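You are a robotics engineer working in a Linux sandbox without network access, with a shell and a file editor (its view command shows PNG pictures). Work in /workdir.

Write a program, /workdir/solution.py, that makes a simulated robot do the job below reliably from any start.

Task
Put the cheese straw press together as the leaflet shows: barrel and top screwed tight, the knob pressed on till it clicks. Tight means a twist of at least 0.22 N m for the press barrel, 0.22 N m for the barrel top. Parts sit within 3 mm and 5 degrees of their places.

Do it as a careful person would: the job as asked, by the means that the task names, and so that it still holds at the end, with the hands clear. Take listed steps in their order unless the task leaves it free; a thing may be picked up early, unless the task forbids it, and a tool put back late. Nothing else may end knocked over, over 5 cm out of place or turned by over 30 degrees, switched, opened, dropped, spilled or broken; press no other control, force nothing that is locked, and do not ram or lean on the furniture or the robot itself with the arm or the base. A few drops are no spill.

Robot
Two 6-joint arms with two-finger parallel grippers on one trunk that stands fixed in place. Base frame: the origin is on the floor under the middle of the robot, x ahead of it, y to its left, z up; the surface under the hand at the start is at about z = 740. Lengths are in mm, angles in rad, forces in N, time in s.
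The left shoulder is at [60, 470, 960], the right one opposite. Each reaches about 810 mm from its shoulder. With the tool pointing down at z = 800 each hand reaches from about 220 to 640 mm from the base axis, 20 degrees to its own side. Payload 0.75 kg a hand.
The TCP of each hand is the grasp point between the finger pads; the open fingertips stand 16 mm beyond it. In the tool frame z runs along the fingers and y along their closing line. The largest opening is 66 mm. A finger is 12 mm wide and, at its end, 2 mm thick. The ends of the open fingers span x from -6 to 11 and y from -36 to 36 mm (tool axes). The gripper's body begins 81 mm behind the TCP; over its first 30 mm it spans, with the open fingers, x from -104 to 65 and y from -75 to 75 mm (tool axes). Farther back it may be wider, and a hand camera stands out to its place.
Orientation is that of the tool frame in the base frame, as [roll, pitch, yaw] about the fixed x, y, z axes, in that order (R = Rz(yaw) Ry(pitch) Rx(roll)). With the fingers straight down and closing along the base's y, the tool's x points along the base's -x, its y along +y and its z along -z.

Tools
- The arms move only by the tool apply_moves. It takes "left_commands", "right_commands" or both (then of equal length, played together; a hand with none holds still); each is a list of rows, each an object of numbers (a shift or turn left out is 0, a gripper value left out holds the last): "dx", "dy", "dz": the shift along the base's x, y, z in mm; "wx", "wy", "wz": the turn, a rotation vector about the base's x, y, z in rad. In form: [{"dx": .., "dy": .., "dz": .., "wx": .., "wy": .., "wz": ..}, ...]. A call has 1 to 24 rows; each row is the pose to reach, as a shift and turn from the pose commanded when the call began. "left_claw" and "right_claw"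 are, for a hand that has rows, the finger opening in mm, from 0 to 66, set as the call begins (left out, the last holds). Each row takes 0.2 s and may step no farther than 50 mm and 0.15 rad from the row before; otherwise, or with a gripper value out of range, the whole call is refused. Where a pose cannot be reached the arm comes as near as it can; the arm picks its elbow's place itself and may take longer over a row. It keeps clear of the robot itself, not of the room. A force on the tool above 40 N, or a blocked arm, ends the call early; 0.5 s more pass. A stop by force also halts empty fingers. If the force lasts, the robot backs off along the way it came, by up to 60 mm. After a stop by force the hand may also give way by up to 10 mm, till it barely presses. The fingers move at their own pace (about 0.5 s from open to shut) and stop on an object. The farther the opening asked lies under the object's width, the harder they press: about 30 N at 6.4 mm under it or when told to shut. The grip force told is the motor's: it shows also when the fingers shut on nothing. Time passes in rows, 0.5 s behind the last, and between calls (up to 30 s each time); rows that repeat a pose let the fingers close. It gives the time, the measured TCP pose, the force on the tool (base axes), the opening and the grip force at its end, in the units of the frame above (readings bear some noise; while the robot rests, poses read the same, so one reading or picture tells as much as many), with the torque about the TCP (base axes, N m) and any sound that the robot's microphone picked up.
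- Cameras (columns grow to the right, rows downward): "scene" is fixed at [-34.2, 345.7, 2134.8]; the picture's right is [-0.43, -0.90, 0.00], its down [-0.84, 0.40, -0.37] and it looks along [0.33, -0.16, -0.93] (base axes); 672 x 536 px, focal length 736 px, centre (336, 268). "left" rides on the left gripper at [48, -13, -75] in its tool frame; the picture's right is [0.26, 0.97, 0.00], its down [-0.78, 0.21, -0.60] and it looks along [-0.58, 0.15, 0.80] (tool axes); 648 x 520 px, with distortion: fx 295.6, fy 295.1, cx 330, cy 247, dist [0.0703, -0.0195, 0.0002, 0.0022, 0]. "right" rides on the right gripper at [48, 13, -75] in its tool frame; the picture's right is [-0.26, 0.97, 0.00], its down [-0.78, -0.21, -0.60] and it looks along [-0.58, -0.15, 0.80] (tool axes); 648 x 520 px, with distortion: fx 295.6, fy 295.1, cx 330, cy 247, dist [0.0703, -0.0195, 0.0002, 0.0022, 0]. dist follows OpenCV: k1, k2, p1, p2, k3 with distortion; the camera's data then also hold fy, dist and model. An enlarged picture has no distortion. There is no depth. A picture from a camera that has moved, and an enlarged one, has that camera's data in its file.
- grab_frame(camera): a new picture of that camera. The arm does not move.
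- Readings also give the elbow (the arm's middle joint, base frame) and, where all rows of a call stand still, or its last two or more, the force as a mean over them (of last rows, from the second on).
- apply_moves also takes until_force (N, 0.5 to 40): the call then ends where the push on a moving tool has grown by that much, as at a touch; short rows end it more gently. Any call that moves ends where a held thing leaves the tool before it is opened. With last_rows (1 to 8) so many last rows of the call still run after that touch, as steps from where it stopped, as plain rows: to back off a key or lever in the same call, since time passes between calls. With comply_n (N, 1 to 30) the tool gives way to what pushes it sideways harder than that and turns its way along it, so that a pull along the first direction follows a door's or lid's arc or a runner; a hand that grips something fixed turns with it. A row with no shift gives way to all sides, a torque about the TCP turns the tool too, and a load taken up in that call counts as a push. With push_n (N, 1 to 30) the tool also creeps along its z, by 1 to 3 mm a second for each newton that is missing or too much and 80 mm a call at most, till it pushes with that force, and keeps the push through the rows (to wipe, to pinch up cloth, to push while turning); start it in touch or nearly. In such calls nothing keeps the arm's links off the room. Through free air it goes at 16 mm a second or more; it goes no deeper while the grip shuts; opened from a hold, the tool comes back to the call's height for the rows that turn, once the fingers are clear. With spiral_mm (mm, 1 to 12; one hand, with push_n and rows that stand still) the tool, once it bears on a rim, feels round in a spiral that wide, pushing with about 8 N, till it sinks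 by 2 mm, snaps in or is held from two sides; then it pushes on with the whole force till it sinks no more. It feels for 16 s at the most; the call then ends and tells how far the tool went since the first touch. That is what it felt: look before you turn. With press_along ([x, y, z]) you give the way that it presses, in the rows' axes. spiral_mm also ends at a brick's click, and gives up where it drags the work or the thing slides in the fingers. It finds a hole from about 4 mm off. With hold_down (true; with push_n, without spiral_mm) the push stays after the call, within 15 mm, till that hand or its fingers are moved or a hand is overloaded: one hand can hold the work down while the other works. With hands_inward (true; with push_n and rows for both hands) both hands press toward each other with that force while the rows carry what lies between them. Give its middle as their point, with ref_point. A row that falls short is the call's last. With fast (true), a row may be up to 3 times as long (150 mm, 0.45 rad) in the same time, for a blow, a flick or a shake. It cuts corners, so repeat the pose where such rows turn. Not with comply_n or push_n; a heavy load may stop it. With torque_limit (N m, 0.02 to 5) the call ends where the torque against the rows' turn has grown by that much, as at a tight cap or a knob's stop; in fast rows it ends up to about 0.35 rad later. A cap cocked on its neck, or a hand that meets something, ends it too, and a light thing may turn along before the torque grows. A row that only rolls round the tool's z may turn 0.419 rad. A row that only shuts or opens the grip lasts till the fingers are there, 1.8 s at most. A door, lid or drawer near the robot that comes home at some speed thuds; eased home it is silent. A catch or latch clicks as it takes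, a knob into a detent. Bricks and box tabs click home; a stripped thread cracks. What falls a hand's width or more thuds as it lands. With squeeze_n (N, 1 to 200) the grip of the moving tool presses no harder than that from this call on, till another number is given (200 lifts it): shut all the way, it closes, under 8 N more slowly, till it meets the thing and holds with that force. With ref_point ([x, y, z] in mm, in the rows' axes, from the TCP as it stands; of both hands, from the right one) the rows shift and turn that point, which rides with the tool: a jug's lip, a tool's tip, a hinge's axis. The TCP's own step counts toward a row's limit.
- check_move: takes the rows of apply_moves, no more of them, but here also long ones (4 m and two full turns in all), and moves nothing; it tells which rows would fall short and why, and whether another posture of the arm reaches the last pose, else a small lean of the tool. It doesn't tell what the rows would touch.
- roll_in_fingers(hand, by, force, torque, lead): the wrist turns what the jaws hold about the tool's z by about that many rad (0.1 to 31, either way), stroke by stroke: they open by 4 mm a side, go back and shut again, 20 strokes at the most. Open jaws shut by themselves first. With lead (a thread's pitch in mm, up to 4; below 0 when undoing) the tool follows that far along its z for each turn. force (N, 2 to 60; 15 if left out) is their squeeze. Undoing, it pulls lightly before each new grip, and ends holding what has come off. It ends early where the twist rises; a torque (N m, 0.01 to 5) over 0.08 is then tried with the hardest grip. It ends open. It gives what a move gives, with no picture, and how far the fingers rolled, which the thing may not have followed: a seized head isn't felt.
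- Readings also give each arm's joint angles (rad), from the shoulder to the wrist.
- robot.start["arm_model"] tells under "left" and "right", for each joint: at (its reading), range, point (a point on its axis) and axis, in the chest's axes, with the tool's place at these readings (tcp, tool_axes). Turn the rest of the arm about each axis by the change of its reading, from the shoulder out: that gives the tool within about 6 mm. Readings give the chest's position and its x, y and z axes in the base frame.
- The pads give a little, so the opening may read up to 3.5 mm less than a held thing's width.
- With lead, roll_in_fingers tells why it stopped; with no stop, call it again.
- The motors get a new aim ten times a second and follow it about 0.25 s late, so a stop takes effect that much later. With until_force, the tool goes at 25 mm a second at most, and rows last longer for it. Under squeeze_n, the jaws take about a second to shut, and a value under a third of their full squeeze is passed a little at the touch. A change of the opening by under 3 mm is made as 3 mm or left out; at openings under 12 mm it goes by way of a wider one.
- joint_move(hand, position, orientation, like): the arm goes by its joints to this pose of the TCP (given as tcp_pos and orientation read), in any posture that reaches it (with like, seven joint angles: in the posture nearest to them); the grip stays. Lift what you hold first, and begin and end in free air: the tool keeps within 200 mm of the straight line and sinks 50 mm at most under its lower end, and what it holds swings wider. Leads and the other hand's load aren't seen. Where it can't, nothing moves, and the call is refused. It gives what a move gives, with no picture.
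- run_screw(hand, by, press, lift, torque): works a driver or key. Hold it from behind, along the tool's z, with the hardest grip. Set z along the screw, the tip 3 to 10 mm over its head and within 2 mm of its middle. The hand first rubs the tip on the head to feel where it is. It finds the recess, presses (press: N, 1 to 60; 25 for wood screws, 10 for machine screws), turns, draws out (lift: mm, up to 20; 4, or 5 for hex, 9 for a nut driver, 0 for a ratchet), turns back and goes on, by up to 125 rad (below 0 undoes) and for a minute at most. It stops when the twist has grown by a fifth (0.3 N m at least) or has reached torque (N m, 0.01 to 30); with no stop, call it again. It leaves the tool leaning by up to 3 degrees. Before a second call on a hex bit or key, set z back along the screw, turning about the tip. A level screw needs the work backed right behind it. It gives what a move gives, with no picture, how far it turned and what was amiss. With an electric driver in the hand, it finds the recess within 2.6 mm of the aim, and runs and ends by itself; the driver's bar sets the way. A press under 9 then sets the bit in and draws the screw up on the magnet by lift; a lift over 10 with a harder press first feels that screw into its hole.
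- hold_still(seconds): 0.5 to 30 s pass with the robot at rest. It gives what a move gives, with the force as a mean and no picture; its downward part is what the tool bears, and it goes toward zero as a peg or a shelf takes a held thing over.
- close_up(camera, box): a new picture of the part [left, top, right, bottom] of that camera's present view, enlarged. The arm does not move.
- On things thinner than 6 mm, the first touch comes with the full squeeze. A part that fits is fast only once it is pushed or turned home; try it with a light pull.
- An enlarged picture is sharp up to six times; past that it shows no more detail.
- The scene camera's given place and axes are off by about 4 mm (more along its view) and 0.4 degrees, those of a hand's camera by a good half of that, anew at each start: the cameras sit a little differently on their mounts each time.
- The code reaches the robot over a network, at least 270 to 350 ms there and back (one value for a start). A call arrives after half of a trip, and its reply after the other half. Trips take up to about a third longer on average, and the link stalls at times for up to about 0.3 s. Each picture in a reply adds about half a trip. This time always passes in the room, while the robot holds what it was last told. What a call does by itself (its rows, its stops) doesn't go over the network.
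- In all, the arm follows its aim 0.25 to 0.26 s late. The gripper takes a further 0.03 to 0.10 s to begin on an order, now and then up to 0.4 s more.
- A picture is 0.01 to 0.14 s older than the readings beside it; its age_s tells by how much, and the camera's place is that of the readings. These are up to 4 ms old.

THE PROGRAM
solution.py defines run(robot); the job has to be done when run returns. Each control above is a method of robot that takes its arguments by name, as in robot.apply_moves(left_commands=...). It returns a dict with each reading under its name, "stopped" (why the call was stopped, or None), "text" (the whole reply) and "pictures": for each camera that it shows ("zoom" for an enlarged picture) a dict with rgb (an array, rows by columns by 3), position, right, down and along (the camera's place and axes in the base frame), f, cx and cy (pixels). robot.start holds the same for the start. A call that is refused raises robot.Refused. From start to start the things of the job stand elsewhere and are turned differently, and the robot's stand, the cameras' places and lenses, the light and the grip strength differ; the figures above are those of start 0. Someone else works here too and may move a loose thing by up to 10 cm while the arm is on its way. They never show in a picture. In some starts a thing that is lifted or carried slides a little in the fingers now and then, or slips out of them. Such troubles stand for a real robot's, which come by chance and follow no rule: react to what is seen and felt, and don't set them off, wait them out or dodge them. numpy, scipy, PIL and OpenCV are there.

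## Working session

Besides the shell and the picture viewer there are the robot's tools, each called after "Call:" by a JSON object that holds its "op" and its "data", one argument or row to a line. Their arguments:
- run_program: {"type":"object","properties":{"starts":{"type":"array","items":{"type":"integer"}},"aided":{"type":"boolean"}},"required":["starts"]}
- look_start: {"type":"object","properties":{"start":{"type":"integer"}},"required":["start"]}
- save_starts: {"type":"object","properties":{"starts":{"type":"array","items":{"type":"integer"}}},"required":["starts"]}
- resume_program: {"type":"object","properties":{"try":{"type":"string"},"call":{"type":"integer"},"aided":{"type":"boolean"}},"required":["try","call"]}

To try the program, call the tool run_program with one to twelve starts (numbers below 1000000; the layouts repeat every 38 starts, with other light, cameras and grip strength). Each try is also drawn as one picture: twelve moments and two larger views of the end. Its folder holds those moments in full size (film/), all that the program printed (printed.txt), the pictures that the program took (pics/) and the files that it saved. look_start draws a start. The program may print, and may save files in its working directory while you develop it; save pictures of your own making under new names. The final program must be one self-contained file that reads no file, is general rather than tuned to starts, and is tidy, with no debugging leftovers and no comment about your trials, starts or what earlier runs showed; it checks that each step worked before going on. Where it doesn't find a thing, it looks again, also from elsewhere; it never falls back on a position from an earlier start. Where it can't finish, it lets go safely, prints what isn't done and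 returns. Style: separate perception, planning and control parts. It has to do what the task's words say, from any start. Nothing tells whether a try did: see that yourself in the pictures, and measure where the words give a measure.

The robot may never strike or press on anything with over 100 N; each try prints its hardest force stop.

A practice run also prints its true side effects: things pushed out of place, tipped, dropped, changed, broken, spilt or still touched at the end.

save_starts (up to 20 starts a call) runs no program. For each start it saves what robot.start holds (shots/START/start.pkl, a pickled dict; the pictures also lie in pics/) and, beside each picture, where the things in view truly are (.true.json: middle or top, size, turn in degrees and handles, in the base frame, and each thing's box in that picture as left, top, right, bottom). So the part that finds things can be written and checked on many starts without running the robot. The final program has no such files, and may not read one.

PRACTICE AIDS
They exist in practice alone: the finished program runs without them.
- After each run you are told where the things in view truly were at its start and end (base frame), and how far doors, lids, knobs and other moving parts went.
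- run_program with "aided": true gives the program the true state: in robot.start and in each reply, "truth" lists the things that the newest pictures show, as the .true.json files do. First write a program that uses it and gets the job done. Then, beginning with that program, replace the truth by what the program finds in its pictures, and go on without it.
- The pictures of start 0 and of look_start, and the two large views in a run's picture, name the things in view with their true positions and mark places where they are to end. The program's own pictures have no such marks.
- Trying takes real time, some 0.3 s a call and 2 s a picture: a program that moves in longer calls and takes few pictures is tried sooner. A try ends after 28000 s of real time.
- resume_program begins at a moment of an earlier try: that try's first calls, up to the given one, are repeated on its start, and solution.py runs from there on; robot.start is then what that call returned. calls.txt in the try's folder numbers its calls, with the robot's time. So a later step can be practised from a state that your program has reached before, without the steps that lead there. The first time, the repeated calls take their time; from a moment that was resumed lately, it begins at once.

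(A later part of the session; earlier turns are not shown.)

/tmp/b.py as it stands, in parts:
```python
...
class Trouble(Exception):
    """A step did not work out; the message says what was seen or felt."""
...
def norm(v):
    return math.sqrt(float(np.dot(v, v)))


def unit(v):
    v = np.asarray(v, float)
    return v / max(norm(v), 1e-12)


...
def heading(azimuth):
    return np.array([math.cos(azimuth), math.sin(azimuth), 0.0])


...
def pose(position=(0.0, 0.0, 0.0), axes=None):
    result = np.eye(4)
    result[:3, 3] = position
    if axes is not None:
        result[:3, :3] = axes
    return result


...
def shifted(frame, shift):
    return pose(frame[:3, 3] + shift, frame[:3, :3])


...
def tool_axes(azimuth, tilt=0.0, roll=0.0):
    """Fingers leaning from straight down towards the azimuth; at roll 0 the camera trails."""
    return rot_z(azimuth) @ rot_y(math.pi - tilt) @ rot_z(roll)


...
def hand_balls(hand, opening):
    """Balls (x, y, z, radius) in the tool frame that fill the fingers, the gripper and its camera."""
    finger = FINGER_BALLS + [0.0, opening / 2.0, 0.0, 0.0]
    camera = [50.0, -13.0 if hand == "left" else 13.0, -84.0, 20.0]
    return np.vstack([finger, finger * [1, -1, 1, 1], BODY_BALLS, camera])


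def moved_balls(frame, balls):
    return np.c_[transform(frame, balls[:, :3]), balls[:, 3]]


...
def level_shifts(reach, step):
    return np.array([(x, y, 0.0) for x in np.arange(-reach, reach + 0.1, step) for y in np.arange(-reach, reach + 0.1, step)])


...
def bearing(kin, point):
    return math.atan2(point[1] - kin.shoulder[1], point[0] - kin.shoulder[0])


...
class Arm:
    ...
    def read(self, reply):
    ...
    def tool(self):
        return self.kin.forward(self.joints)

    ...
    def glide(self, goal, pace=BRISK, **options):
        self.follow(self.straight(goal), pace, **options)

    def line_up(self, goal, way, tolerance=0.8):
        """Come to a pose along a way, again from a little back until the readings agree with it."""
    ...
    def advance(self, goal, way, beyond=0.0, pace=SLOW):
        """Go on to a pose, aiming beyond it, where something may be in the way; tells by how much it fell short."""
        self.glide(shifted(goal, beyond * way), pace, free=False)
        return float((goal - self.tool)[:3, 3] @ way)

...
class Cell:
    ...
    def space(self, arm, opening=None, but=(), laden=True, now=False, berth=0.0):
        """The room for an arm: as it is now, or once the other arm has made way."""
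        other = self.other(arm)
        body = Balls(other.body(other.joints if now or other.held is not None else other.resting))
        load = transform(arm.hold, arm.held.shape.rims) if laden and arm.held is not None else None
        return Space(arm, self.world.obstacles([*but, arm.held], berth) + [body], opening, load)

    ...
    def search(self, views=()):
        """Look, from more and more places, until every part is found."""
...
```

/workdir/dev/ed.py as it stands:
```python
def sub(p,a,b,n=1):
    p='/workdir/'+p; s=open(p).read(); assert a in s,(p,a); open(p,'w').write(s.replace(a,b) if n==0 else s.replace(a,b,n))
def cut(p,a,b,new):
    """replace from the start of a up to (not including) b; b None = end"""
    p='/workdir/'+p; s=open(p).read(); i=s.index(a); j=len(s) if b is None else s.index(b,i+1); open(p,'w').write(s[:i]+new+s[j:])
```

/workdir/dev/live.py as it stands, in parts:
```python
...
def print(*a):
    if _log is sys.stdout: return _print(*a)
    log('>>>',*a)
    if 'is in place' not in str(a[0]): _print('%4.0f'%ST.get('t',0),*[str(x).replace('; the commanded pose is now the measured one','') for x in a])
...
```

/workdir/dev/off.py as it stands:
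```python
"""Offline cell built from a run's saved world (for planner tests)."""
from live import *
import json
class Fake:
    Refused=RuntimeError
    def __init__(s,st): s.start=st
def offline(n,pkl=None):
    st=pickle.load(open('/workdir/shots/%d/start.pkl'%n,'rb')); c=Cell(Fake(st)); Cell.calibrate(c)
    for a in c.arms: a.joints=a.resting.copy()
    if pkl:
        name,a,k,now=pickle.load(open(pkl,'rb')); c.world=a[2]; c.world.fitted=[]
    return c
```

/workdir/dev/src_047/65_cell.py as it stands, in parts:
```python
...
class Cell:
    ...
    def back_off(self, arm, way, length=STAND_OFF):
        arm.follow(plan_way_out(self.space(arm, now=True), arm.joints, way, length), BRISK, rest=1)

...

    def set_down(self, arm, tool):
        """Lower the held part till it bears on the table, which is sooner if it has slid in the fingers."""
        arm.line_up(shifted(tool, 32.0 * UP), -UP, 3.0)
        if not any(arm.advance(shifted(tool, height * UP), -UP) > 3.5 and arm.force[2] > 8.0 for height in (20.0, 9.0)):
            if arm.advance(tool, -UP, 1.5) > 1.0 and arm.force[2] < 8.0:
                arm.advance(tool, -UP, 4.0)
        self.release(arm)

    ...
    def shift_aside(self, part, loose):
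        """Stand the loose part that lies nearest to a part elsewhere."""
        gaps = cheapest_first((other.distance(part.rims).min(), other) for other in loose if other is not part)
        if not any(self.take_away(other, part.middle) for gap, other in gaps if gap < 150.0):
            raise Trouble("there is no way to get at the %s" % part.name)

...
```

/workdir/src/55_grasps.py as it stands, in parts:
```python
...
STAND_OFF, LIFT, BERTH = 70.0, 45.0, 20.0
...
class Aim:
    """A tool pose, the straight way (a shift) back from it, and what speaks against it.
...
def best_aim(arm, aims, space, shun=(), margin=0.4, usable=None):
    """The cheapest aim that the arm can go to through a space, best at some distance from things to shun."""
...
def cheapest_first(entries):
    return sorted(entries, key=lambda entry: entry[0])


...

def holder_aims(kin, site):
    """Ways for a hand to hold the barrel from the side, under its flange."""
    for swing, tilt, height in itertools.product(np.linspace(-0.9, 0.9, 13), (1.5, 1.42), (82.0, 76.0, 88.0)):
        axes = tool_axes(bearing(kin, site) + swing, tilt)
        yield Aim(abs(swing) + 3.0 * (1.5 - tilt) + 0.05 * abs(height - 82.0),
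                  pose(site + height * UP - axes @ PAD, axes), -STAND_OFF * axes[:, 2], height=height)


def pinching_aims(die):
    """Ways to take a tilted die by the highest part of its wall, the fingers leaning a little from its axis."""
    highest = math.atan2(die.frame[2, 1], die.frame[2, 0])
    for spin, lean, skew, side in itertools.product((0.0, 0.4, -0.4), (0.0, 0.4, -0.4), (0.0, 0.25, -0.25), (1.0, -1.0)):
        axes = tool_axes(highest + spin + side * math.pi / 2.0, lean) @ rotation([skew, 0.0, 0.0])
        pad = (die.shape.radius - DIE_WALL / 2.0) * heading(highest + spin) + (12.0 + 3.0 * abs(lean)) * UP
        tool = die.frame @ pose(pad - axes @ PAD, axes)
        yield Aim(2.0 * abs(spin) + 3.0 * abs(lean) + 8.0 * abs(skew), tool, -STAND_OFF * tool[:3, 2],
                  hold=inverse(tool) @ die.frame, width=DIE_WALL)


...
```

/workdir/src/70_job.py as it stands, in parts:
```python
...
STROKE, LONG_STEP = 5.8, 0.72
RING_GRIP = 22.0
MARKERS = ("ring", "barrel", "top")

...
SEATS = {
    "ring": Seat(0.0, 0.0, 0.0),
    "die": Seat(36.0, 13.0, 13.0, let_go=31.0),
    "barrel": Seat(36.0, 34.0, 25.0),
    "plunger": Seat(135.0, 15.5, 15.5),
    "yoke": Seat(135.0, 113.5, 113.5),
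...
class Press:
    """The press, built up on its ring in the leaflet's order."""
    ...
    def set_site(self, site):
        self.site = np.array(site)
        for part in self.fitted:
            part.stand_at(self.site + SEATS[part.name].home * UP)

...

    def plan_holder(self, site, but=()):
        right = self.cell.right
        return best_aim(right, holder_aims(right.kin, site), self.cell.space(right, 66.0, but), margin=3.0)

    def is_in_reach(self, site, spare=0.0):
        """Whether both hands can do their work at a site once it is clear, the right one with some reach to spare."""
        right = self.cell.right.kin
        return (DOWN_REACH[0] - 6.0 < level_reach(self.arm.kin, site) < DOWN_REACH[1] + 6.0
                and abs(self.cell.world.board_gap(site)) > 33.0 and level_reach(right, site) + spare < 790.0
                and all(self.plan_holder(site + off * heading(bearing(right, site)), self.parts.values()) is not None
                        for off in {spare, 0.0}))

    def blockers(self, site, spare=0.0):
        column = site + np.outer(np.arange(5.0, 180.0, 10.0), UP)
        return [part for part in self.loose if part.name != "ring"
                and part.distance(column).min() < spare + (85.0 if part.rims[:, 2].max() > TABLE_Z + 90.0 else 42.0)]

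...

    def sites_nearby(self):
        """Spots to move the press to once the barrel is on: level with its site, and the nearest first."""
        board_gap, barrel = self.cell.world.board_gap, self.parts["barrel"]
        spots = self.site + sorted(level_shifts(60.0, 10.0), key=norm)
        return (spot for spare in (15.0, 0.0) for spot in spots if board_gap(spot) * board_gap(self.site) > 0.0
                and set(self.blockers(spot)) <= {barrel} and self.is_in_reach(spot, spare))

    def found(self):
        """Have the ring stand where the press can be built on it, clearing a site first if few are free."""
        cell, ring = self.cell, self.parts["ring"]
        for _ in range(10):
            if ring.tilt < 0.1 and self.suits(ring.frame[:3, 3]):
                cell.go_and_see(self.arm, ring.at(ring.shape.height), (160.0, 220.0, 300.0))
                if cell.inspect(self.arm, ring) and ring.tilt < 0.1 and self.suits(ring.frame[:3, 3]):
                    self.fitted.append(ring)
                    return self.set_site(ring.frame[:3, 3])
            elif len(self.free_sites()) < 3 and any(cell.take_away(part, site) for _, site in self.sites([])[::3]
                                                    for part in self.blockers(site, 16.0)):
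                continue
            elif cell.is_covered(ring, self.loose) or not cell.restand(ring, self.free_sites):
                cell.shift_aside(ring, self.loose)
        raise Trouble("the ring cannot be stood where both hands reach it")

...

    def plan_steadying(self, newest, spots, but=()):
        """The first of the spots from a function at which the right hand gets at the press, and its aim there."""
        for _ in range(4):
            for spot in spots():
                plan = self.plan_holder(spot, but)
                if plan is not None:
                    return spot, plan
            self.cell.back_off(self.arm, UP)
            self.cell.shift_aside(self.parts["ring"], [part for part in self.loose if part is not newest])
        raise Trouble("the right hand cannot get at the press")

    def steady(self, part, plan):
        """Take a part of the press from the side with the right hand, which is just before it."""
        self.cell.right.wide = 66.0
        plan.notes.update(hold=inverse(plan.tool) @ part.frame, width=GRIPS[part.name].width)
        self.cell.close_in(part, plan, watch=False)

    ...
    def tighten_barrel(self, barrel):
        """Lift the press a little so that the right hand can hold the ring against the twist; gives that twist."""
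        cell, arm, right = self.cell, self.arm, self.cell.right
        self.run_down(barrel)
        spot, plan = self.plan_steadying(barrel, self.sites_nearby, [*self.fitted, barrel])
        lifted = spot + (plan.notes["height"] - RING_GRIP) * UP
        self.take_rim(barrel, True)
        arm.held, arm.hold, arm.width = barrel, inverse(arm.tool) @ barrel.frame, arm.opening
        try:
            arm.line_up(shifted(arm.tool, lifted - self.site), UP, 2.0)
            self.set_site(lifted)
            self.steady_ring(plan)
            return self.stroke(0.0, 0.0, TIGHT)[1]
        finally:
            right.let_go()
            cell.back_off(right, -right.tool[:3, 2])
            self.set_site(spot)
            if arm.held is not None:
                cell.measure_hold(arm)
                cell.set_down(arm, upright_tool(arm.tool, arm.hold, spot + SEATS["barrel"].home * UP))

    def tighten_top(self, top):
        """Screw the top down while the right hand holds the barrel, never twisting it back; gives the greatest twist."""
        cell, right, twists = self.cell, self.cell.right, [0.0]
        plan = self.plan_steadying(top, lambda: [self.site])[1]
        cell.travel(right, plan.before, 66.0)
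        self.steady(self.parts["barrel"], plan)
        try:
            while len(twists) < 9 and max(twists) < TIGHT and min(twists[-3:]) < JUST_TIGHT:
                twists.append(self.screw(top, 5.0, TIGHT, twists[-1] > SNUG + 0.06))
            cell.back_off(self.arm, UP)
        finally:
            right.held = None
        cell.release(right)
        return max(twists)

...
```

```bash
cd /workdir && python dev/ringmap.py 0 5 2>&1 | cut -c1-120; grep -n '"barrel"' -A4 src/20_shapes.py | head; sed -n 262,327p src/20_shapes.py | grep -n "PLATFORM\|POLE"
```

```text
0 [  61.2 -468.2  959.6] [ 0.3 -0.2 -0.2 -1.2  1.4 -2.7]
45 1.50  0.0 0.0 0.0 0.0 0.0 0.0 0.0 0.0 0.0 0.0 0.0 0.0 0.0 0.0 0.0 0.0-0.0  .   .   .   . 
45 1.12 -0.0-0.0-0.0-0.0 0.0-0.0 0.0-0.0 0.0-0.0 0.0 0.1 0.4 0.3  .   .   .   .   .   .   . 
45 1.08 -0.0-0.0-0.0-0.0-0.0-0.0-0.0-0.0-0.0 0.2 0.6 0.4 0.4 0.3  .   .   .   .   .   .   . 
45 1.04  0.0 0.0 0.0 0.0 0.0 0.0 0.0 0.2 0.6 0.6 0.6 0.4 0.4 0.3  .   .   .   .   .   .   . 
60 1.50 -0.0-0.0-0.0-0.0-0.0-0.0-0.0-0.0-0.0-0.0-0.0-0.0-0.0-0.0-0.0-0.0-0.0  .   .   .   . 
60 1.12 -0.0-0.0-0.0-0.0-0.0-0.0-0.0-0.0-0.0-0.0-0.0 0.2 0.4 0.3  .   .   .   .   .   .   . 
60 1.08 -0.0-0.0-0.0-0.0-0.0-0.0-0.0-0.0-0.0 0.2 0.6 0.4 0.4 0.3  .   .   .   .   .   .   . 
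60 1.04 -0.0-0.0-0.0-0.0-0.0-0.0-0.0 0.2 0.6 0.6 0.6 0.4 0.4 0.3  .   .   .   .   .   .   . 
75 1.50   .   .  0.9 0.7 0.7 0.7 0.6 0.6 0.6 0.6 0.6 0.6 0.4 0.4  .   .   .   .   .   .   . 
75 1.12   .  0.9 0.9 0.9 0.7 0.7 0.7 0.6 0.6 0.6 0.6  .  0.4  .   .   .   .   .   .   .   . 
75 1.08   .  0.9 0.9 0.9 0.7 0.7 0.7 0.6 0.6 0.6 0.6  .  0.4  .   .   .   .   .   .   .   . 
75 1.04   .   .  0.9 0.9 0.7 0.7 0.7 0.6 0.6 0.6 0.6  .   .   .   .   .   .   .   .   .   . 
5 [  66.2 -472.4  959.7] [-1.1 -0.  -0.1  1.6  3.6  0.7]
45 1.50  0.0 0.0 0.0 0.0 0.0 0.0 0.0 0.0 0.0 0.0 0.0 0.0 0.0 0.0-0.0-0.0-0.0  .   .   .   . 
45 1.12 -0.0-0.0-0.0-0.0-0.0-0.0 0.0-0.0-0.0-0.0 0.0-0.0-0.2 0.3  .   .   .   .   .   .   . 
45 1.08 -0.0-0.0-0.0-0.0-0.0-0.0-0.0-0.0-0.0-0.0 0.6 0.4 0.4 0.3  .   .   .   .   .   .   . 
45 1.04  0.0 0.0 0.0 0.0 0.0 0.0 0.0 0.0 0.6 0.6 0.6 0.4 0.4 0.3  .   .   .   .   .   .   . 
60 1.50 -0.0-0.0-0.0-0.0-0.0-0.0-0.0-0.0-0.0-0.0-0.0-0.0-0.0-0.0-0.0-0.0-0.0  .   .   .   . 
60 1.12 -0.0-0.0-0.0-0.0-0.0-0.0-0.0-0.0-0.0-0.0-0.0-0.0-0.2 0.3  .   .   .   .   .   .   . 
60 1.08 -0.0-0.0-0.0-0.0-0.0-0.0-0.0-0.0-0.0-0.0 0.6 0.4 0.4 0.3  .   .   .   .   .   .   . 
60 1.04 -0.0-0.0-0.0-0.0-0.0-0.0-0.0-0.0 0.6 0.6 0.6 0.4 0.4 0.3  .   .   .   .   .   .   . 
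75 1.50  0.9 0.7 0.7 0.7 0.6 0.6 0.6 0.6 0.6 0.6 0.4 0.4 0.4 0.4  .   .   .   .   .   .   . 
75 1.12  0.9 0.9 0.7 0.7 0.7 0.6 0.6 0.6 0.6 0.6 0.6 0.4 0.4  .   .   .   .   .   .   .   . 
75 1.08  0.9 0.9 0.7 0.7 0.7 0.6 0.6 0.6 0.6 0.6 0.6 0.4 0.4  .   .   .   .   .   .   .   . 
75 1.04  0.9 0.9 0.7 0.7 0.7 0.6 0.6 0.6 0.6 0.6 0.6 0.4 0.4  .   .   .   .   .   .   .   . 
170:    Shape("barrel", "steel", (0, 180, 88),
171-          [(20.8, 0), (23.4, 0), (24.1, 0.8), (24.1, 84.5), (27.5, 84.5), (27.5, 88.5), (24.1, 88.5), (24.1, 109.2),
172-           (23.4, 110), (20.8, 110)], drums=[(24.3, 0, 110), (27.5, 84.5, 88.5)]),
173-    Shape("plunger", "white", (0, 96, 88, 80),
174-          [(0, 0), (20.1, 0), (20.1, 12), (5, 12), (5, 152), (4, 152), (4, 162.3), (2.5, 164), (0, 164)],
25:PLATFORM = Block.between([-240.0, -605.0, 700.0], [185.0, 605.0, 835.0])
26:POLE = Block.between([-260.0, -60.0, 700.0], [-60.0, 60.0, 2000.0])
45:        return [floor, wall, PLATFORM, POLE, self.leaflet] + self.boards + things
```

```bash
cd /workdir && cat > dev/ringmap2.py <<'E'
from off import *
import live
live.log=lambda *a:None
def ring_aims(kin,site,tilt,h):
    for swing in np.linspace(-0.9,0.9,13):
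        axes=tool_axes(bearing(kin,site)+swing,tilt)
        yield Aim(abs(swing),pose(site+h*UP-axes@PAD,axes),-STAND_OFF*axes[:,2],height=h)
for n in map(int,sys.argv[1:]):
    c=offline(n); p=Press(c)
    for q in p.parts.values(): q.frame=pose([2000.,0,0])
    for ang in (55,62,70):
      for tilt,h in ((1.5,82),(1.42,76),(1.32,60),(1.26,53),(1.2,46),(1.16,42)):
        row=[]
        for r in range(620,801,10):
            site=c.right.kin.shoulder*[1,1,0]+r*heading(math.radians(ang))+TABLE_Z*UP
            pl=best_aim(c.right,ring_aims(c.right.kin,site,tilt,h),c.space(c.right,66.),margin=3.0)
            row.append('  . ' if pl is None else '%4.1f'%(math.atan2(pl.tool[1,2],pl.tool[0,2])-bearing(c.right.kin,site)))
            if pl is not None: low=moved_balls(pl.tool,hand_balls('right',66.)); low=(low[:,2]-low[:,3]).min()-TABLE_Z
        live._print(ang,'%4.2f'%tilt,''.join(row),'%.0f'%low)
E
python dev/ringmap2.py 0 5; grep -h "plan_steadying" runs/04[89]*/log.txt | cut -c1-150 | awk 'NR%2==1' | head -20
```

```text
55 1.50 -0.0-0.0-0.0-0.0-0.0-0.0-0.0-0.0-0.0-0.0-0.0-0.0-0.0-0.0  .   .   .   .   .  21
55 1.42 -0.0-0.0-0.0-0.0-0.0-0.0-0.0-0.0-0.0-0.0-0.0-0.0-0.0-0.0  .   .   .   .   .  23
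55 1.32  0.0 0.0-0.0-0.0-0.0-0.0 0.0 0.0-0.0-0.0-0.0 0.0 0.0-0.0  .   .   .   .   .  17
55 1.26 -0.0-0.0-0.0-0.0-0.0-0.0-0.0-0.0-0.0-0.0-0.0-0.0-0.0 0.2  .   .   .   .   .  16
55 1.20 -0.0-0.0-0.0-0.0-0.0-0.0-0.0-0.0-0.0-0.0-0.0 0.2 0.2  .   .   .   .   .   .  15
55 1.16 -0.0-0.0-0.0-0.0-0.0-0.0-0.0-0.0-0.0-0.0 0.2 0.3 0.3  .   .   .   .   .   .  16
62 1.50  0.2 0.2-0.0-0.0-0.0-0.0-0.0-0.0-0.0-0.0-0.0-0.0-0.0-0.0  .   .   .   .   .  21
62 1.42  0.2-0.0-0.0-0.0-0.0-0.0-0.0-0.0-0.0-0.0-0.0-0.0-0.0-0.0  .   .   .   .   .  23
62 1.32 -0.0-0.0-0.0-0.0-0.0-0.0-0.0-0.0-0.0-0.0-0.0-0.0-0.0-0.0  .   .   .   .   .  17
62 1.26 -0.0-0.0-0.0-0.0-0.0-0.0-0.0-0.0-0.0-0.0-0.0-0.0-0.0 0.2  .   .   .   .   .  16
62 1.20 -0.0-0.0-0.0-0.0-0.0-0.0-0.0-0.0-0.0-0.0-0.0 0.2 0.2  .   .   .   .   .   .  15
62 1.16 -0.0-0.0-0.0-0.0-0.0-0.0-0.0-0.0-0.0-0.0 0.2 0.3 0.3  .   .   .   .   .   .  16
70 1.50  0.3 0.3 0.3 0.3 0.3 0.3 0.3 0.1 0.1 0.1 0.1 0.1 0.1  .   .   .   .   .   .  21
70 1.42  0.3 0.3 0.3 0.3 0.3 0.3 0.3 0.1 0.1 0.1 0.1 0.1 0.1 0.1  .   .   .   .   .  23
70 1.32  0.3 0.3 0.3 0.3 0.3 0.3 0.3 0.1 0.1 0.1 0.1 0.1 0.1 0.0  .   .   .   .   .  17
70 1.26  0.3 0.3 0.3 0.3 0.3 0.3 0.3 0.1 0.1 0.1 0.1 0.1 0.1 0.1  .   .   .   .   .  16
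70 1.20  0.3 0.3 0.3 0.3 0.3 0.3 0.3 0.1 0.1 0.1 0.1 0.1 0.1  .   .   .   .   .   .  15
70 1.16  0.3 0.3 0.3 0.3 0.3 0.3 0.1 0.1 0.1 0.1 0.1 0.3 0.3  .   .   .   .   .   .  16
55 1.50 -0.0-0.0-0.0-0.0-0.0-0.0-0.0-0.0-0.0-0.0-0.0-0.0-0.0-0.0  .   .   .   .   .  21
55 1.42 -0.0-0.0-0.0-0.0-0.0-0.0-0.0-0.0-0.0-0.0-0.0-0.0-0.0-0.0  .   .   .   .   .  23
55 1.32  0.0 0.0-0.0-0.0-0.0-0.0 0.0 0.0-0.0-0.0-0.0 0.0 0.0-0.0  .   .   .   .   .  17
55 1.26 -0.0-0.0-0.0-0.0-0.0-0.0-0.0-0.0-0.0-0.0-0.0-0.0-0.0-0.0  .   .   .   .   .  16
55 1.20 -0.0-0.0-0.0-0.0-0.0-0.0-0.0-0.0-0.0-0.0-0.0-0.0-0.2-0.2  .   .   .   .   .  15
55 1.16 -0.0-0.0-0.0-0.0-0.0-0.0-0.0-0.0-0.0-0.0-0.0-0.1 0.3  .   .   .   .   .   .  16
62 1.50  0.2-0.0-0.0-0.0-0.0-0.0-0.0-0.0-0.0-0.0-0.0-0.0-0.0-0.0  .   .   .   .   .  21
62 1.42 -0.0-0.0-0.0-0.0-0.0-0.0-0.0-0.0-0.0-0.0-0.0-0.0-0.0-0.0  .   .   .   .   .  23
62 1.32 -0.0-0.0-0.0-0.0-0.0-0.0-0.0-0.0-0.0-0.0-0.0-0.0-0.0-0.0  .   .   .   .   .  17
62 1.26 -0.0-0.0-0.0-0.0-0.0-0.0-0.0-0.0-0.0-0.0-0.0-0.0-0.0-0.0  .   .   .   .   .  16
62 1.20 -0.0-0.0-0.0-0.0-0.0-0.0-0.0-0.0-0.0-0.0-0.0-0.0-0.2-0.2  .   .   .   .   .  15
62 1.16 -0.0-0.0-0.0-0.0-0.0-0.0-0.0-0.0-0.0-0.0-0.0-0.2 0.3  .   .   .   .   .   .  16
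70 1.50  0.3 0.3 0.3 0.3 0.3 0.3 0.1 0.1 0.1 0.1 0.1 0.1 0.1  .   .   .   .   .   .  21
70 1.42  0.3 0.3 0.3 0.3 0.3 0.3 0.1 0.1 0.1 0.1 0.1 0.1 0.0 0.0  .   .   .   .   .  23
70 1.32  0.3 0.3 0.3 0.3 0.3 0.3 0.1 0.1 0.1 0.1 0.1 0.1 0.0 0.0  .   .   .   .   .  17
70 1.26  0.3 0.3 0.3 0.3 0.3 0.3 0.1 0.1 0.1 0.1 0.1 0.1 0.0 0.0  .   .   .   .   .  16
70 1.20  0.3 0.3 0.3 0.3 0.3 0.1 0.1 0.1 0.1 0.1 0.1 0.0 0.1  .   .   .   .   .   .  15
70 1.16  0.3 0.3 0.3 0.3 0.3 0.1 0.1 0.1 0.1 0.1 0.1 0.1 0.3  .   .   .   .   .   .  16
 510 #236 plan_steadying [443.9 153.8 738.8] [443.9 153.8 738.8] {'height': 82.0} [ 1.   0.9  1.6  0.  -0.9  0. ] 0.0s
 639 #287 plan_steadying [330.8 108.2 738.8] [330.8 108.2 738.8] {'height': 82.0} [ 1.   0.8  2.  -0.2 -1.1  0.1] 0.1s
 598 #268 plan_steadying [298.4 175.7 739.4] [298.4 175.7 739.4] {'height': 82.0} [ 1.1  0.9  1.8 -0.3 -1.   0.2] 0.0s
 567 #258 plan_steadying [413.9 105.2 739.4] [413.9 105.2 739.4] {'height': 82.0} [ 1.   0.8  1.8  0.  -1.  -0. ] 0.0s
 601 #266 plan_steadying [331.8 230.2 738.8] [331.8 220.2 738.8] {'height': 88.0} [ 1.2  1.   1.5 -0.  -0.8  0. ] 0.1s
 544 #243 plan_steadying [434.7 111.9 738.8] [434.7 111.9 738.8] {'height': 82.0} [ 1.   0.9  1.8  0.  -1.  -0.1] 0.0s
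 520 #223 plan_steadying [404.  149.5 738.9] [404.  149.5 738.9] {'height': 82.0} [ 1.1  0.9  1.7 -0.1 -0.9  0. ] 0.0s
 654 #307 plan_steadying [291.5 249.6 739.2] [281.5 239.6 739.2] {'height': 82.0} [ 1.1  1.   1.4 -0.7 -0.7  0.5] 0.1s
 518 #236 plan_steadying [452.5 151.7 739.1] [452.5 151.7 739.1] {'height': 82.0} [ 1.   0.9  1.6  0.  -0.9 -0. ] 0.0s
 510 #227 plan_steadying [414.4 165.7 739.6] [414.4 165.7 739.6] {'height': 82.0} [ 1.1  0.9  1.6  0.  -0.9 -0. ] 0.0s
 589 #267 plan_steadying [383.5  77.9 739.5] [383.5  77.9 739.5] {'height': 82.0} [ 1.1  0.8  2.  -0.  -1.2 -0. ] 0.0s
 541 #239 plan_steadying [360.7 204.7 739.1] [360.7 204.7 739.1] {'height': 82.0} [ 1.2  1.   1.5 -0.  -0.8  0. ] 0.0s
 497 #224 plan_steadying [430.7 131.3 738.6] [430.7 131.3 738.6] {'height': 82.0} [ 1.   0.9  1.7 -0.  -0.9  0. ] 0.0s
 548 #244 plan_steadying [413.8 180.1 738.8] [413.8 180.1 738.8] {'height': 82.0} [ 1.1  1.   1.5  0.1 -0.8  0. ] 0.0s
 637 #290 plan_steadying [400.4 176.2 739.3] [400.4 176.2 739.3] {'height': 82.0} [ 1.1  0.9  1.6 -0.  -0.9  0. ] 0.0s
 608 #271 plan_steadying [405.  173.2 738.5] [385.  193.2 738.5] {'height': 88.0} [ 1.2  0.9  1.5  0.4 -0.8 -0.3] 1.6s
```

```bash
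cd /workdir && python - <<'E'
import sys; sys.path.insert(0,'dev')
from ed import *
cut('src/55_grasps.py','def holder_aims(','def pinching_aims(','''def holder_aims(kin, site, stances):
    """Ways for a hand to hold the press from the side, at some tilts and heights over a site, the first ones best."""
    for swing, (rank, (tilt, height)) in itertools.product(np.linspace(-0.9, 0.9, 13), enumerate(stances)):
        axes = tool_axes(bearing(kin, site) + swing, tilt)
        yield Aim(abs(swing) + 0.15 * rank, pose(site + height * UP - axes @ PAD, axes), -STAND_OFF * axes[:, 2], height=height)


''')
sub('src/70_job.py','RING_GRIP = 22.0\n','''RING_GRIP = 26.0
RING_STANCES = ((1.2, 46.0), (1.26, 53.0), (1.34, 63.0), (1.5, 82.0))
BARREL_STANCES = ((1.5, 82.0), (1.42, 82.0), (1.5, 76.0), (1.5, 88.0), (1.42, 76.0), (1.42, 88.0))
''')
sub('src/70_job.py','''    def plan_holder(self, site, but=()):
        right = self.cell.right
        return best_aim(right, holder_aims(right.kin, site), self.cell.space(right, 66.0, but), margin=3.0)''','''    def plan_holder(self, site, but=(), stances=BARREL_STANCES):
        right = self.cell.right
        return best_aim(right, holder_aims(right.kin, site, stances), self.cell.space(right, 66.0, but), margin=3.0)''')
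cut('src/70_job.py','    def plan_steadying(','    def steady(','''    def plan_steadying(self, newest, choices, but=()):
        """The first spot, of a function's spots and stances, at which the right hand gets at the press, and its aim there."""
        for _ in range(4):
            for spot, stances in choices():
                plan = self.plan_holder(spot, but, stances)
                if plan is not None:
                    return spot, plan
            self.cell.back_off(self.arm, UP)
            self.cell.shift_aside(self.parts["ring"], [part for part in self.loose if part is not newest])
        raise Trouble("the right hand cannot get at the press")

''')
cut('src/70_job.py','    def sites_nearby(','    def found(','''    def lifts(self):
        """Spots to move the press to once the barrel is on, level with its site, and stances for taking its ring there.

        Those come first for which it is lifted and moved least.
        """
        board_gap, barrel = self.cell.world.board_gap, self.parts["barrel"]
        choices = cheapest_first((norm(shift) + 4.0 * stance[1] - 8.0 * spare, self.site + shift, stance, spare)
                                 for shift in level_shifts(60.0, 10.0) for stance in RING_STANCES for spare in (15.0, 0.0))
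        return ((spot, [stance]) for _, spot, stance, spare in choices if board_gap(spot) * board_gap(self.site) > 0.0
                and set(self.blockers(spot)) <= {barrel} and self.is_in_reach(spot, spare))

''')
sub('src/70_job.py','self.plan_steadying(barrel, self.sites_nearby,','self.plan_steadying(barrel, self.lifts,')
sub('src/70_job.py','self.plan_steadying(top, lambda: [self.site])[1]','self.plan_steadying(top, lambda: [(self.site, BARREL_STANCES)])[1]')
sub('src/70_job.py','''        lifted = spot + (plan.notes["height"] - RING_GRIP) * UP
''','''        lift = (plan.notes["height"] - RING_GRIP) * UP
''')
sub('src/70_job.py','''            arm.line_up(shifted(arm.tool, lifted - self.site), UP, 2.0)
            self.set_site(lifted)
''','''            tool = shifted(arm.tool, lift + spot - self.site)
            arm.glide(shifted(arm.tool, lift), SLOW)
            arm.line_up(tool, unit(spot - self.site + 0.1 * lift), 2.0)
            self.set_site(spot + lift)
''')
sub('src/70_job.py','''spot + SEATS["barrel"].home * UP))''','''spot + SEATS["barrel"].home * UP), 10.0)''')
sub('src/65_cell.py','''    def set_down(self, arm, tool):''','''    def set_down(self, arm, tool, above=32.0):''')
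sub('src/65_cell.py','''        arm.line_up(shifted(tool, 32.0 * UP), -UP, 3.0)
        if not any(arm.advance(shifted(tool, height * UP), -UP) > 3.5 and arm.force[2] > 8.0 for height in (20.0, 9.0)):''','''        arm.line_up(shifted(tool, above * UP), -UP, 3.0)
        if not any(arm.advance(shifted(tool, height * UP), -UP) > 3.5 and arm.force[2] > 8.0
                   for height in (20.0, 9.0) if height < above - 5.0):''')
E
W=190 dev/lg.sh 049 22 672 745; echo;  W=190 dev/lg.sh 049 24 600 730; echo; W=190 dev/lg.sh 049 25 625 665; W=190 dev/lg.sh 049 20 705 745
```

```text
 682 #313 fit_upright ring 0.38/0.32 [382.5 77.8 739.4] err [-2.5 -2.2 -0.6] tilt 0.0/0
 682 #313 fit_upright barrel 0.68/0.68 [382.8 77.3 763.4] err [-2.2 -2.7 -1.6] tilt 0.1/0
 682 #313 fit_upright barrel 0.35/0.35 [381.1 80. 771. ] err [-4.1 0.3 6. ] tilt 0.3/0
 682 #313 fit_on_axis barrel 0.64/0.64 [382.5 77.4 762.7] err [-2.4 -2.7 -2.3] tilt 0.1/0
 682 #313 >>> The barrel is in place.
 682 #313 plan_fitting_grasp plunger None
 682 #313 plan_moving_grasp plunger left 3.0 [1.4 115. 3.1] [0.6 0.8 1.1 0.2 1.1 -1. ] 2.4s
 688 #315 refit plunger 0.63/0.57 [529.8 -6.8 760.3] err [-2. -3.5 -1.7] tilt 96.3/96
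 688 #315 plan_moving_grasp plunger left 2.7 [1.4 115. 3.1] [0.6 0.8 1.1 0.2 1.1 -1. ] 2.0s
 696 #318 still plunger True 0.54 [0.2 -1. -0. ]
 699 #319 advance left z 757 [0.3 1.3 2.4] [] F [-9.9 9.2 7.6] Mz -0.02 op 26.2
 700 #320 advance left z 757 [1.2 0.7 2.5] [3.7] F [-10.6 10. 10.8] Mz -0.08 op 26.6
 702 #321 !! [] stopped in row 2 (left hand): the force on the tool passed its limit a [524.8, 109.3, 755.9] [208.5, -657.6, 1082.4]
 702 #321 >>> Trouble with the plunger: the left hand was stopped: stopped in row 2 (left hand): the force on the tool passed its limit at 40 N (the readings are from after the stop); the co
 702 #321 recover
 712 #327 fit_upright barrel 0.66/0.66 [383. 77.5 763.5] err [-2. -2.5 -1.5] tilt 0.0/0
 712 #327 fit_upright barrel 0.66/0.66 [383. 77.5 763.6] err [-2. -2.5 -1.4] tilt 0.0/0
 712 #327 fit_on_axis plunger 0.29/0.16 [383. 77.6 753.5] err [-144.4 0.1 82.5] tilt 0.5/96
 712 #327 plan_fitting_grasp plunger None
 712 #327 plan_moving_grasp plunger left 3.0 [1.4 115. 3.1] [0.6 0.8 1.1 0.2 1.1 -1. ] 2.3s
 718 #329 refit plunger 0.59/0.48 [530.3 -7.7 760.4] err [-1.2 -3.4 -1.5] tilt 96.3/96
 718 #329 plan_moving_grasp plunger left 2.7 [1.4 115. 3.1] [0.6 0.8 1.1 0.2 1.1 -1. ] 1.2s
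 723 #331 still plunger True 0.55 [0.4 -1.3 -0.2]
 726 #332 advance left z 757 [2.3 -1. 3. ] [] F [-2.2 2.1 2. ] Mz -0.05 op 25.5
 728 #333 advance left z 757 [2.4 -1. 2.8] [3.6] F [-7.3 6.2 5.6] Mz 0.00 op 25.9
 729 #334 grip left True 8.8 10.0 N 32.8
 731 #335 stand
 731 #336 fit_held plunger 0.71/0.57 [531.3 -9.3 805. ] err [-2.7 -4. -0.7] tilt 96.8/96
 731 #336 hold left [-2.1 -0.2 111.9] lean 80.0
 740 #339 fit_held plunger 0.66/0.66 [481.6 198.7 784.9] err [-1.8 -3.2 0.9] tilt 0.4/0
 740 #339 hold left [-1.3 -0.3 111.7] lean 79.5
 744 #341 advance left z 870 [-0.9 -0. 1.5] [] F [-5.5 1. 1.7] Mz -0.09 op 8.8

 603 #273 still plunger True 0.73 [0. 0.1 0.4]
 606 #274 advance left z 879 [-1. 0.2 1. ] [] F [-3.9 4.5 0.3] Mz 0.01 op 25.7
 608 #275 grip left True 8.8 10.0 N 31.5
 610 #276 stand
 610 #277 fit_held plunger 0.76/0.76 [457.4 -16.1 775.4] err [2.6 -1.6 0.4] tilt 0.4/1
 610 #277 hold left [0.4 0.7 130.3] lean 17.2
 614 #279 fit_held plunger 0.78/0.78 [283.7 119.6 783.6] err [2.9 -1.5 -0.4] tilt 0.2/1
 614 #279 hold left [0.6 1. 130.4] lean 17.1
 620 #282 advance left z 899 [1.2 0.7 0.1] [] F [1. -0.6 1.9] Mz 0.00 op 8.8
 622 #283 advance left z 888 [0.7 0.1 0.2] [] F [0.8 -0.6 1.7] Mz 0.03 op 8.8
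 624 #284 advance left z 879 [1.2 -0.3 1.2] [1.5] F [0.4 0.2 5.4] Mz 0.01 op 8.8
 626 #285 advance left z 879 [1.7 -1.2 1.2] [4.] F [0.2 0.4 8.5] Mz 0.00 op 8.8
 629 #287 plan_fitting_grasp plunger left 0.3 [0. 130. 0.] [1. 0.3 1.6 -0. 1.3 -0. ]
 632 #289 refit plunger 0.81/0.81 [286.4 119.9 739.3] err [3.3 -1. -0.7] tilt 0.2/0
 632 #289 plan_fitting_grasp plunger left 0.1 [0. 130. 0.] [1. 0.3 1.6 -0. 1.3 -0. ]
 635 #291 still plunger True 0.78 [-0. -0.2 0.1]
 638 #292 advance left z 878 [0.8 -0.7 0.2] [] F [0.5 -1.1 2. ] Mz -0.02 op 25.9
 639 #293 grip left True 8.8 10.0 N 31.0
 646 #296 fit_held plunger 0.80/0.80 [472.7 179. 892.6] err [4.2 -1.6 -0.4] tilt 0.4/1
 646 #296 hold left [1.4 0.7 129.1] lean 0.3
 646 #297 fit_upright barrel 0.64/0.64 [429.9 130.8 762.1] err [3.9 -2.1 -2.9] tilt 0.1/0
 653 #300 advance left z 1004 [-0.5 0.1 0.2] [] F [7.2 -7. 2. ] Mz -0.02 op 8.8
 656 #301 advance left z 974 [-1. -0.1 2.8] [] F [5.4 -5.1 1.1] Mz 0.01 op 8.8
 658 #302 advance left z 944 [-0.7 -0.1 -0.5] [] F [1.2 -0.9 1.4] Mz 0.00 op 8.8
 660 #303 advance left z 914 [-0. -0.3 -0.4] [] F [0.2 -1. 2.1] Mz 0.03 op 8.8
 663 #304 advance left z 892 [2.5 -2.5 6.7] [2.] F [2.9 -3.3 14.8] Mz -0.01 op 8.8
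 665 #305 advance left z 892 [3.2 -2.9 4.3] [7.] F [3.5 -3.7 15.4] Mz -0.01 op 8.8
 670 #309 fit_upright barrel 0.59/0.59 [430. 131.1 762.5] err [3.9 -1.7 -2.5] tilt 0.2/0
 670 #309 fit_upright barrel 0.60/0.60 [430. 131. 762.4] err [3.9 -2. -2.6] tilt 0.0/0
 670 #309 fit_on_axis plunger 0.59/0.31 [432.2 128.8 754.2] err [1.4 -0. -7.8] tilt 1.0/4
 670 #309 >>> Trouble with the plunger: the plunger does not sit right.
 670 #309 recover
 678 #314 fit_upright barrel 0.58/0.58 [429.9 130.8 762.5] err [3.9 -2.1 -2.5] tilt 0.1/0
 678 #314 fit_upright barrel 0.59/0.59 [429.9 130.8 762.5] err [3.9 -2.1 -2.5] tilt 0.1/0
 678 #314 fit_on_axis plunger 0.60/0.32 [431.9 128.9 752.9] err [1.3 -0.2 -9.1] tilt 0.7/4
 678 #314 plan_fitting_grasp plunger left 7.5 [0. 130. 0.] [0.8 0.5 1.1 -0. 1.5 -0. ]
 680 #316 refit plunger 0.54/0.54 [429.3 131.3 739.9] err [2. -0.9 -22.2] tilt 2.4/4
 680 #316 plan_fitting_grasp plunger None
 680 #316 plan_fitting_grasp plunger None
 680 #316 plan_moving_grasp plunger left 9.6 [0. 145. 0.] [0.8 0.6 1. -0. 1.6 -0. ]
 685 #318 refit plunger 0.50/0.50 [429.2 131.5 739.8] err [1.5 -0.8 -22.3] tilt 2.3/4 1.0s
 685 #318 plan_moving_grasp plunger left 9.6 [0. 145. 0.] [0.8 0.6 1. -0. 1.6 -0. ] 1.0s
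 691 #321 still plunger True 0.36 [0.2 -0.2 -0.2]
 694 #322 advance left z 894 [-0.5 0.5 0.6] [] F [1.3 -1.1 2.2] Mz 0.05 op 25.9
 696 #323 grip left True 8.8 10.0 N 31.0
 698 #324 stand
 698 #325 fit_held plunger 0.63/0.32 [429.3 131.5 808.7] err [2.6 -1.8 0.6] tilt 3.2/4
 698 #325 hold left [-2.2 0.7 122.6] lean 0.7
 698 #325 NO ROUTE [0.8 0.6 1.1 -0. 1.5 -0. ] [0.5 0.6 1.2 -0. 1.4 -0. ] [68. 331. 183. 337. 199. 164. 147. 33. 44. -20. 360. 72. 152. 326. 556. 207.] [45. 304. 185. 377. 109. 279. 51. 97. 1
 698 #325 >>> Trouble with the plunger: there is no free way for the left arm.
 698 #325 recover
 709 #328 stand
 709 #329 fit_held plunger 0.74/0.74 [429.5 130.5 881.8] err [2.9 -1.9 1.7] tilt 3.4/4
 709 #329 hold left [-2.1 1.1 122.1] lean 1.0
 714 #331 fit_held plunger 0.80/0.80 [518.6 246.2 782.3] err [3.6 -2.1 0.3] tilt 0.2/1
 714 #331 hold left [-2.4 1. 122.4] lean 1.0
 718 #333 advance left z 890 [0.7 0.3 0. ] [] F [1.4 -0.7 1.8] Mz -0.03 op 8.8
 720 #334 advance left z 879 [-0.1 0.6 -0.4] [] F [1.5 -0.6 1.3] Mz 0.03 op 8.8
 722 #335 advance left z 870 [1. 0.2 1.9] [1.5] F [1. -0.9 10.4] Mz -0.04 op 8.8
 728 #339 fit_upright barrel 0.60/0.60 [430. 131. 762.5] err [4. -2. -2.5] tilt 0.0/0
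 728 #339 fit_upright barrel 0.61/0.61 [430. 131. 762.6] err [4. -2. -2.4] tilt 0.1/0
 728 #339 fit_on_axis plunger 0.28/0.16 [429.7 130.8 753. ] err [-86.5 -119. 13. ] tilt 1.0/0
 728 #339 plan_fitting_grasp plunger left 0.2 [0. 130. 0.] [0.5 0.6 1.1 -0. 1.5 -0. ]

 632 #284 fit_upright ring 0.37/0.32 [414.4 180.9 738.6] err [5.4 -3.1 -1.4] tilt 0.0/0
 632 #284 fit_upright barrel 0.63/0.63 [414.7 180.4 762.8] err [5.7 -3.5 -2.2] tilt 0.1/0
 632 #284 fit_upright barrel 0.31/0.31 [413.6 181. 770.7] err [4.7 -3.2 5.7] tilt 0.1/0
 632 #284 fit_on_axis barrel 0.64/0.64 [414.4 180.7 762. ] err [5.5 -3.4 -3. ] tilt 0.1/0
 632 #284 >>> The barrel is in place.
 632 #284 plan_fitting_grasp plunger left 0.5 [0. 130. 0.] [0.6 1. 0.4 -0. 1.8 -0.1]
 636 #286 refit plunger 0.78/0.78 [540.8 160.7 739.4] err [5.8 -4.3 -0.6] tilt 0.0/0
 636 #286 plan_fitting_grasp plunger left 0.3 [0. 130. 0.] [0.6 1. 0.4 -0. 1.8 -0.1]
 646 #291 still plunger True 0.73 [-0.5 0.5 0.3]
 649 #292 advance left z 878 [1.7 -0.8 8.4] [] F [5.8 -3.7 1.1] Mz 0.00 op 26.0
 651 #293 advance left z 878 [-0.2 0.4 -8.8] [4.] F [-2.5 1.6 0.6] Mz 0.02 op 26.0
 653 #294 grip left True 8.6 10.0 N 32.7
 658 #297 fit_held plunger 0.76/0.76 [455.1 231.4 894.7] err [5. -3.8 -0.3] tilt 0.6/1
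 658 #297 hold left [0. -0.9 120.5] lean 0.8
 658 #297 >>> Trouble with the plunger: the plunger has shifted too far in the fingers.
 658 #297 recover
 664 #300 stand
 664 #301 fit_held plunger 0.75/0.75 [453.8 232.5 962.9] err [6. -2.9 -0.1] tilt 0.5/0
 664 #301 hold left [0. -1.2 120. ] lean 0.8
 705 #323 advance left z 894 [0.7 -0.5 1.2] [2.] F [1.8 -0.2 11.5] Mz -0.01 op 8.6
 710 #327 fit_upright barrel 0.62/0.62 [449.3 152.4 763.1] err [2.2 -4.5 -1.9] tilt 0.1/0
 710 #327 fit_upright barrel 0.63/0.63 [449.3 152.4 763.1] err [2.3 -4.5 -1.9] tilt 0.1/0
 710 #327 fit_on_axis plunger 0.79/0.46 [448.3 152.5 755.5] err [1.3 -3.4 0.5] tilt 0.1/0
 710 #327 >>> The plunger is in place.
 710 #327 plan_fitting_grasp yoke left 0.8 [0. 9.5 0. ] [-0.2 0.5 1.7 -0. 1. 1.3]
 717 #329 refit yoke 0.59/0.59 [489.1 546.6 748.7] err [5.1 -2.5 -1.3] tilt 0.3/0
 717 #329 plan_fitting_grasp yoke left 0.2 [0. 9.5 0. ] [-0.2 0.5 1.7 -0. 1. 1.3]
 722 #332 still yoke True 0.68 [-0. -0.1 0.1]
 724 #333 advance left z 767 [0.1 0.1 -0.5] [] F [1.1 0. 1.4] Mz -0.04 op 65.7
 726 #334 grip left False 0.0 59.8 N 22.8
 726 #334 >>> Trouble with the yoke: the fingers shut to 0 mm on the yoke.
 726 #334 recover
 739 #340 fit_upright barrel 0.62/0.62 [449.1 152.8 763.3] err [2.2 -4.1 -1.7] tilt 0.1/0
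 739 #340 fit_upright barrel 0.53/0.53 [447.9 154. 764.3] err [0.9 -3. -0.7] tilt 0.0/0
 739 #340 fit_on_axis yoke 0.21/0.16 [452. 151.2 840.9] err [-28. -316.8 90.9] tilt 1.0/0
 739 #340 plan_fitting_grasp yoke left 0.8 [0. 9.5 0. ] [-0.2 0.5 1.7 -0. 1. 1.3]
 745 #342 refit yoke None [480.0, 468.0, 755.0] [489.1 546.5 753.7]
```

```bash
cd /workdir && python - <<'E'
import glob,re,collections
S=collections.defaultdict(list)
for f in sorted(glob.glob('runs/0[34]*/log.txt')):
    L=open(f).read().split('\n'); held=None; adv=[]
    for i,l in enumerate(L):
        m=re.search(r'fit_held (\w+)',l)
        if m: held=m.group(1); adv=[]
        m=re.search(r'advance left z \d+ \[([^]]*)\] \[([^]]*)\] F \[([^]]*)\]',l)
        if m: adv.append((float(m.group(1).split()[2]),float(m.group(3).split()[2])))
        m=re.search(r'fit_on_axis (\w+) ([\d.]+)/([\d.]+) .*err \[([^]]*)\] tilt ([\d.]+)/(\d+)',l)
        if m and m.group(1)==held and adv and 'fit_upright' in L[i-1] and int(m.group(6))<20:
            S[held].append((adv[-1][0],int(m.group(6)),float(m.group(3)),f[5:16])); adv=[]; held=None
for k,v in S.items():
    v.sort(); print(k,len(v),'median %.1f'%v[len(v)//2][0],v[-7:], 'lowest merits',sorted(x[2] for x in v)[:5])
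E
```

```text
barrel 92 median -0.5 [(-0.1, 0, 0.71, '048_start94'), (0.0, 0, 0.62, '039_start39'), (-0.0, 0, 0.62, '039_start52'), (0.1, 0, 0.6, '049_start11'), (0.1, 0, 0.64, '049_start22'), (0.1, 0, 0.65, '048_start95'), (0.4, 0, 0.62, '031_start39')] lowest merits [0.21, 0.56, 0.56, 0.56, 0.57]
plunger 55 median 1.1 [(1.6, 0, 0.45, '049_start25'), (1.9, 0, 0.16, '049_start24'), (2.2, 0, 0.45, '040_start55'), (2.9, 0, 0.45, '040_start54'), (3.0, 0, 0.47, '042_start79'), (4.3, 4, 0.31, '049_start24'), (4.5, 0, 0.45, '048_start93')] lowest merits [0.16, 0.16, 0.31, 0.39, 0.4]
yoke 52 median -0.3 [(0.3, 0, 0.65, '049_start22'), (0.4, 0, 0.64, '030_start11'), (0.6, 0, 0.64, '030_start44'), (0.8, 0, 0.62, '048_start95'), (0.9, 0, 0.62, '039_start52'), (1.2, 0, 0.55, '030_start19'), (1.6, 0, 0.63, '048_start88')] lowest merits [0.55, 0.56, 0.57, 0.57, 0.58]
top 54 median -0.8 [(-0.2, 0, 0.28, '047_start87'), (-0.2, 0, 0.73, '031_start39'), (-0.2, 0, 0.75, '048_start90'), (-0.1, 0, 0.73, '042_start79'), (1.1, 0, 0.73, '048_start95'), (1.4, 0, 0.74, '047_start79'), (1.6, 0, 0.72, '048_start93')] lowest merits [0.25, 0.28, 0.7, 0.7, 0.71]
collar 48 median -0.5 [(-0.2, 0, 0.77, '048_start94'), (-0.1, 0, 0.73, '049_start23'), (0.0, 0, 0.73, '047_start79'), (-0.0, 0, 0.75, '049_start25'), (0.0, 0, 0.76, '048_start90'), (0.5, 0, 0.76, '039_start48'), (2.9, 0, 0.75, '039_start52')] lowest merits [0.71, 0.71, 0.71, 0.71, 0.72]
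knob 51 median -0.0 [(0.2, 0, 0.83, '049_start22'), (0.3, 0, 0.82, '048_start92'), (0.4, 0, 0.8, '048_start94'), (0.4, 0, 0.81, '039_start39'), (0.4, 0, 0.83, '047_start87'), (0.5, 0, 0.81, '049_start21'), (0.7, 0, 0.82, '048_start90')] lowest merits [0.77, 0.77, 0.77, 0.78, 0.78]
```

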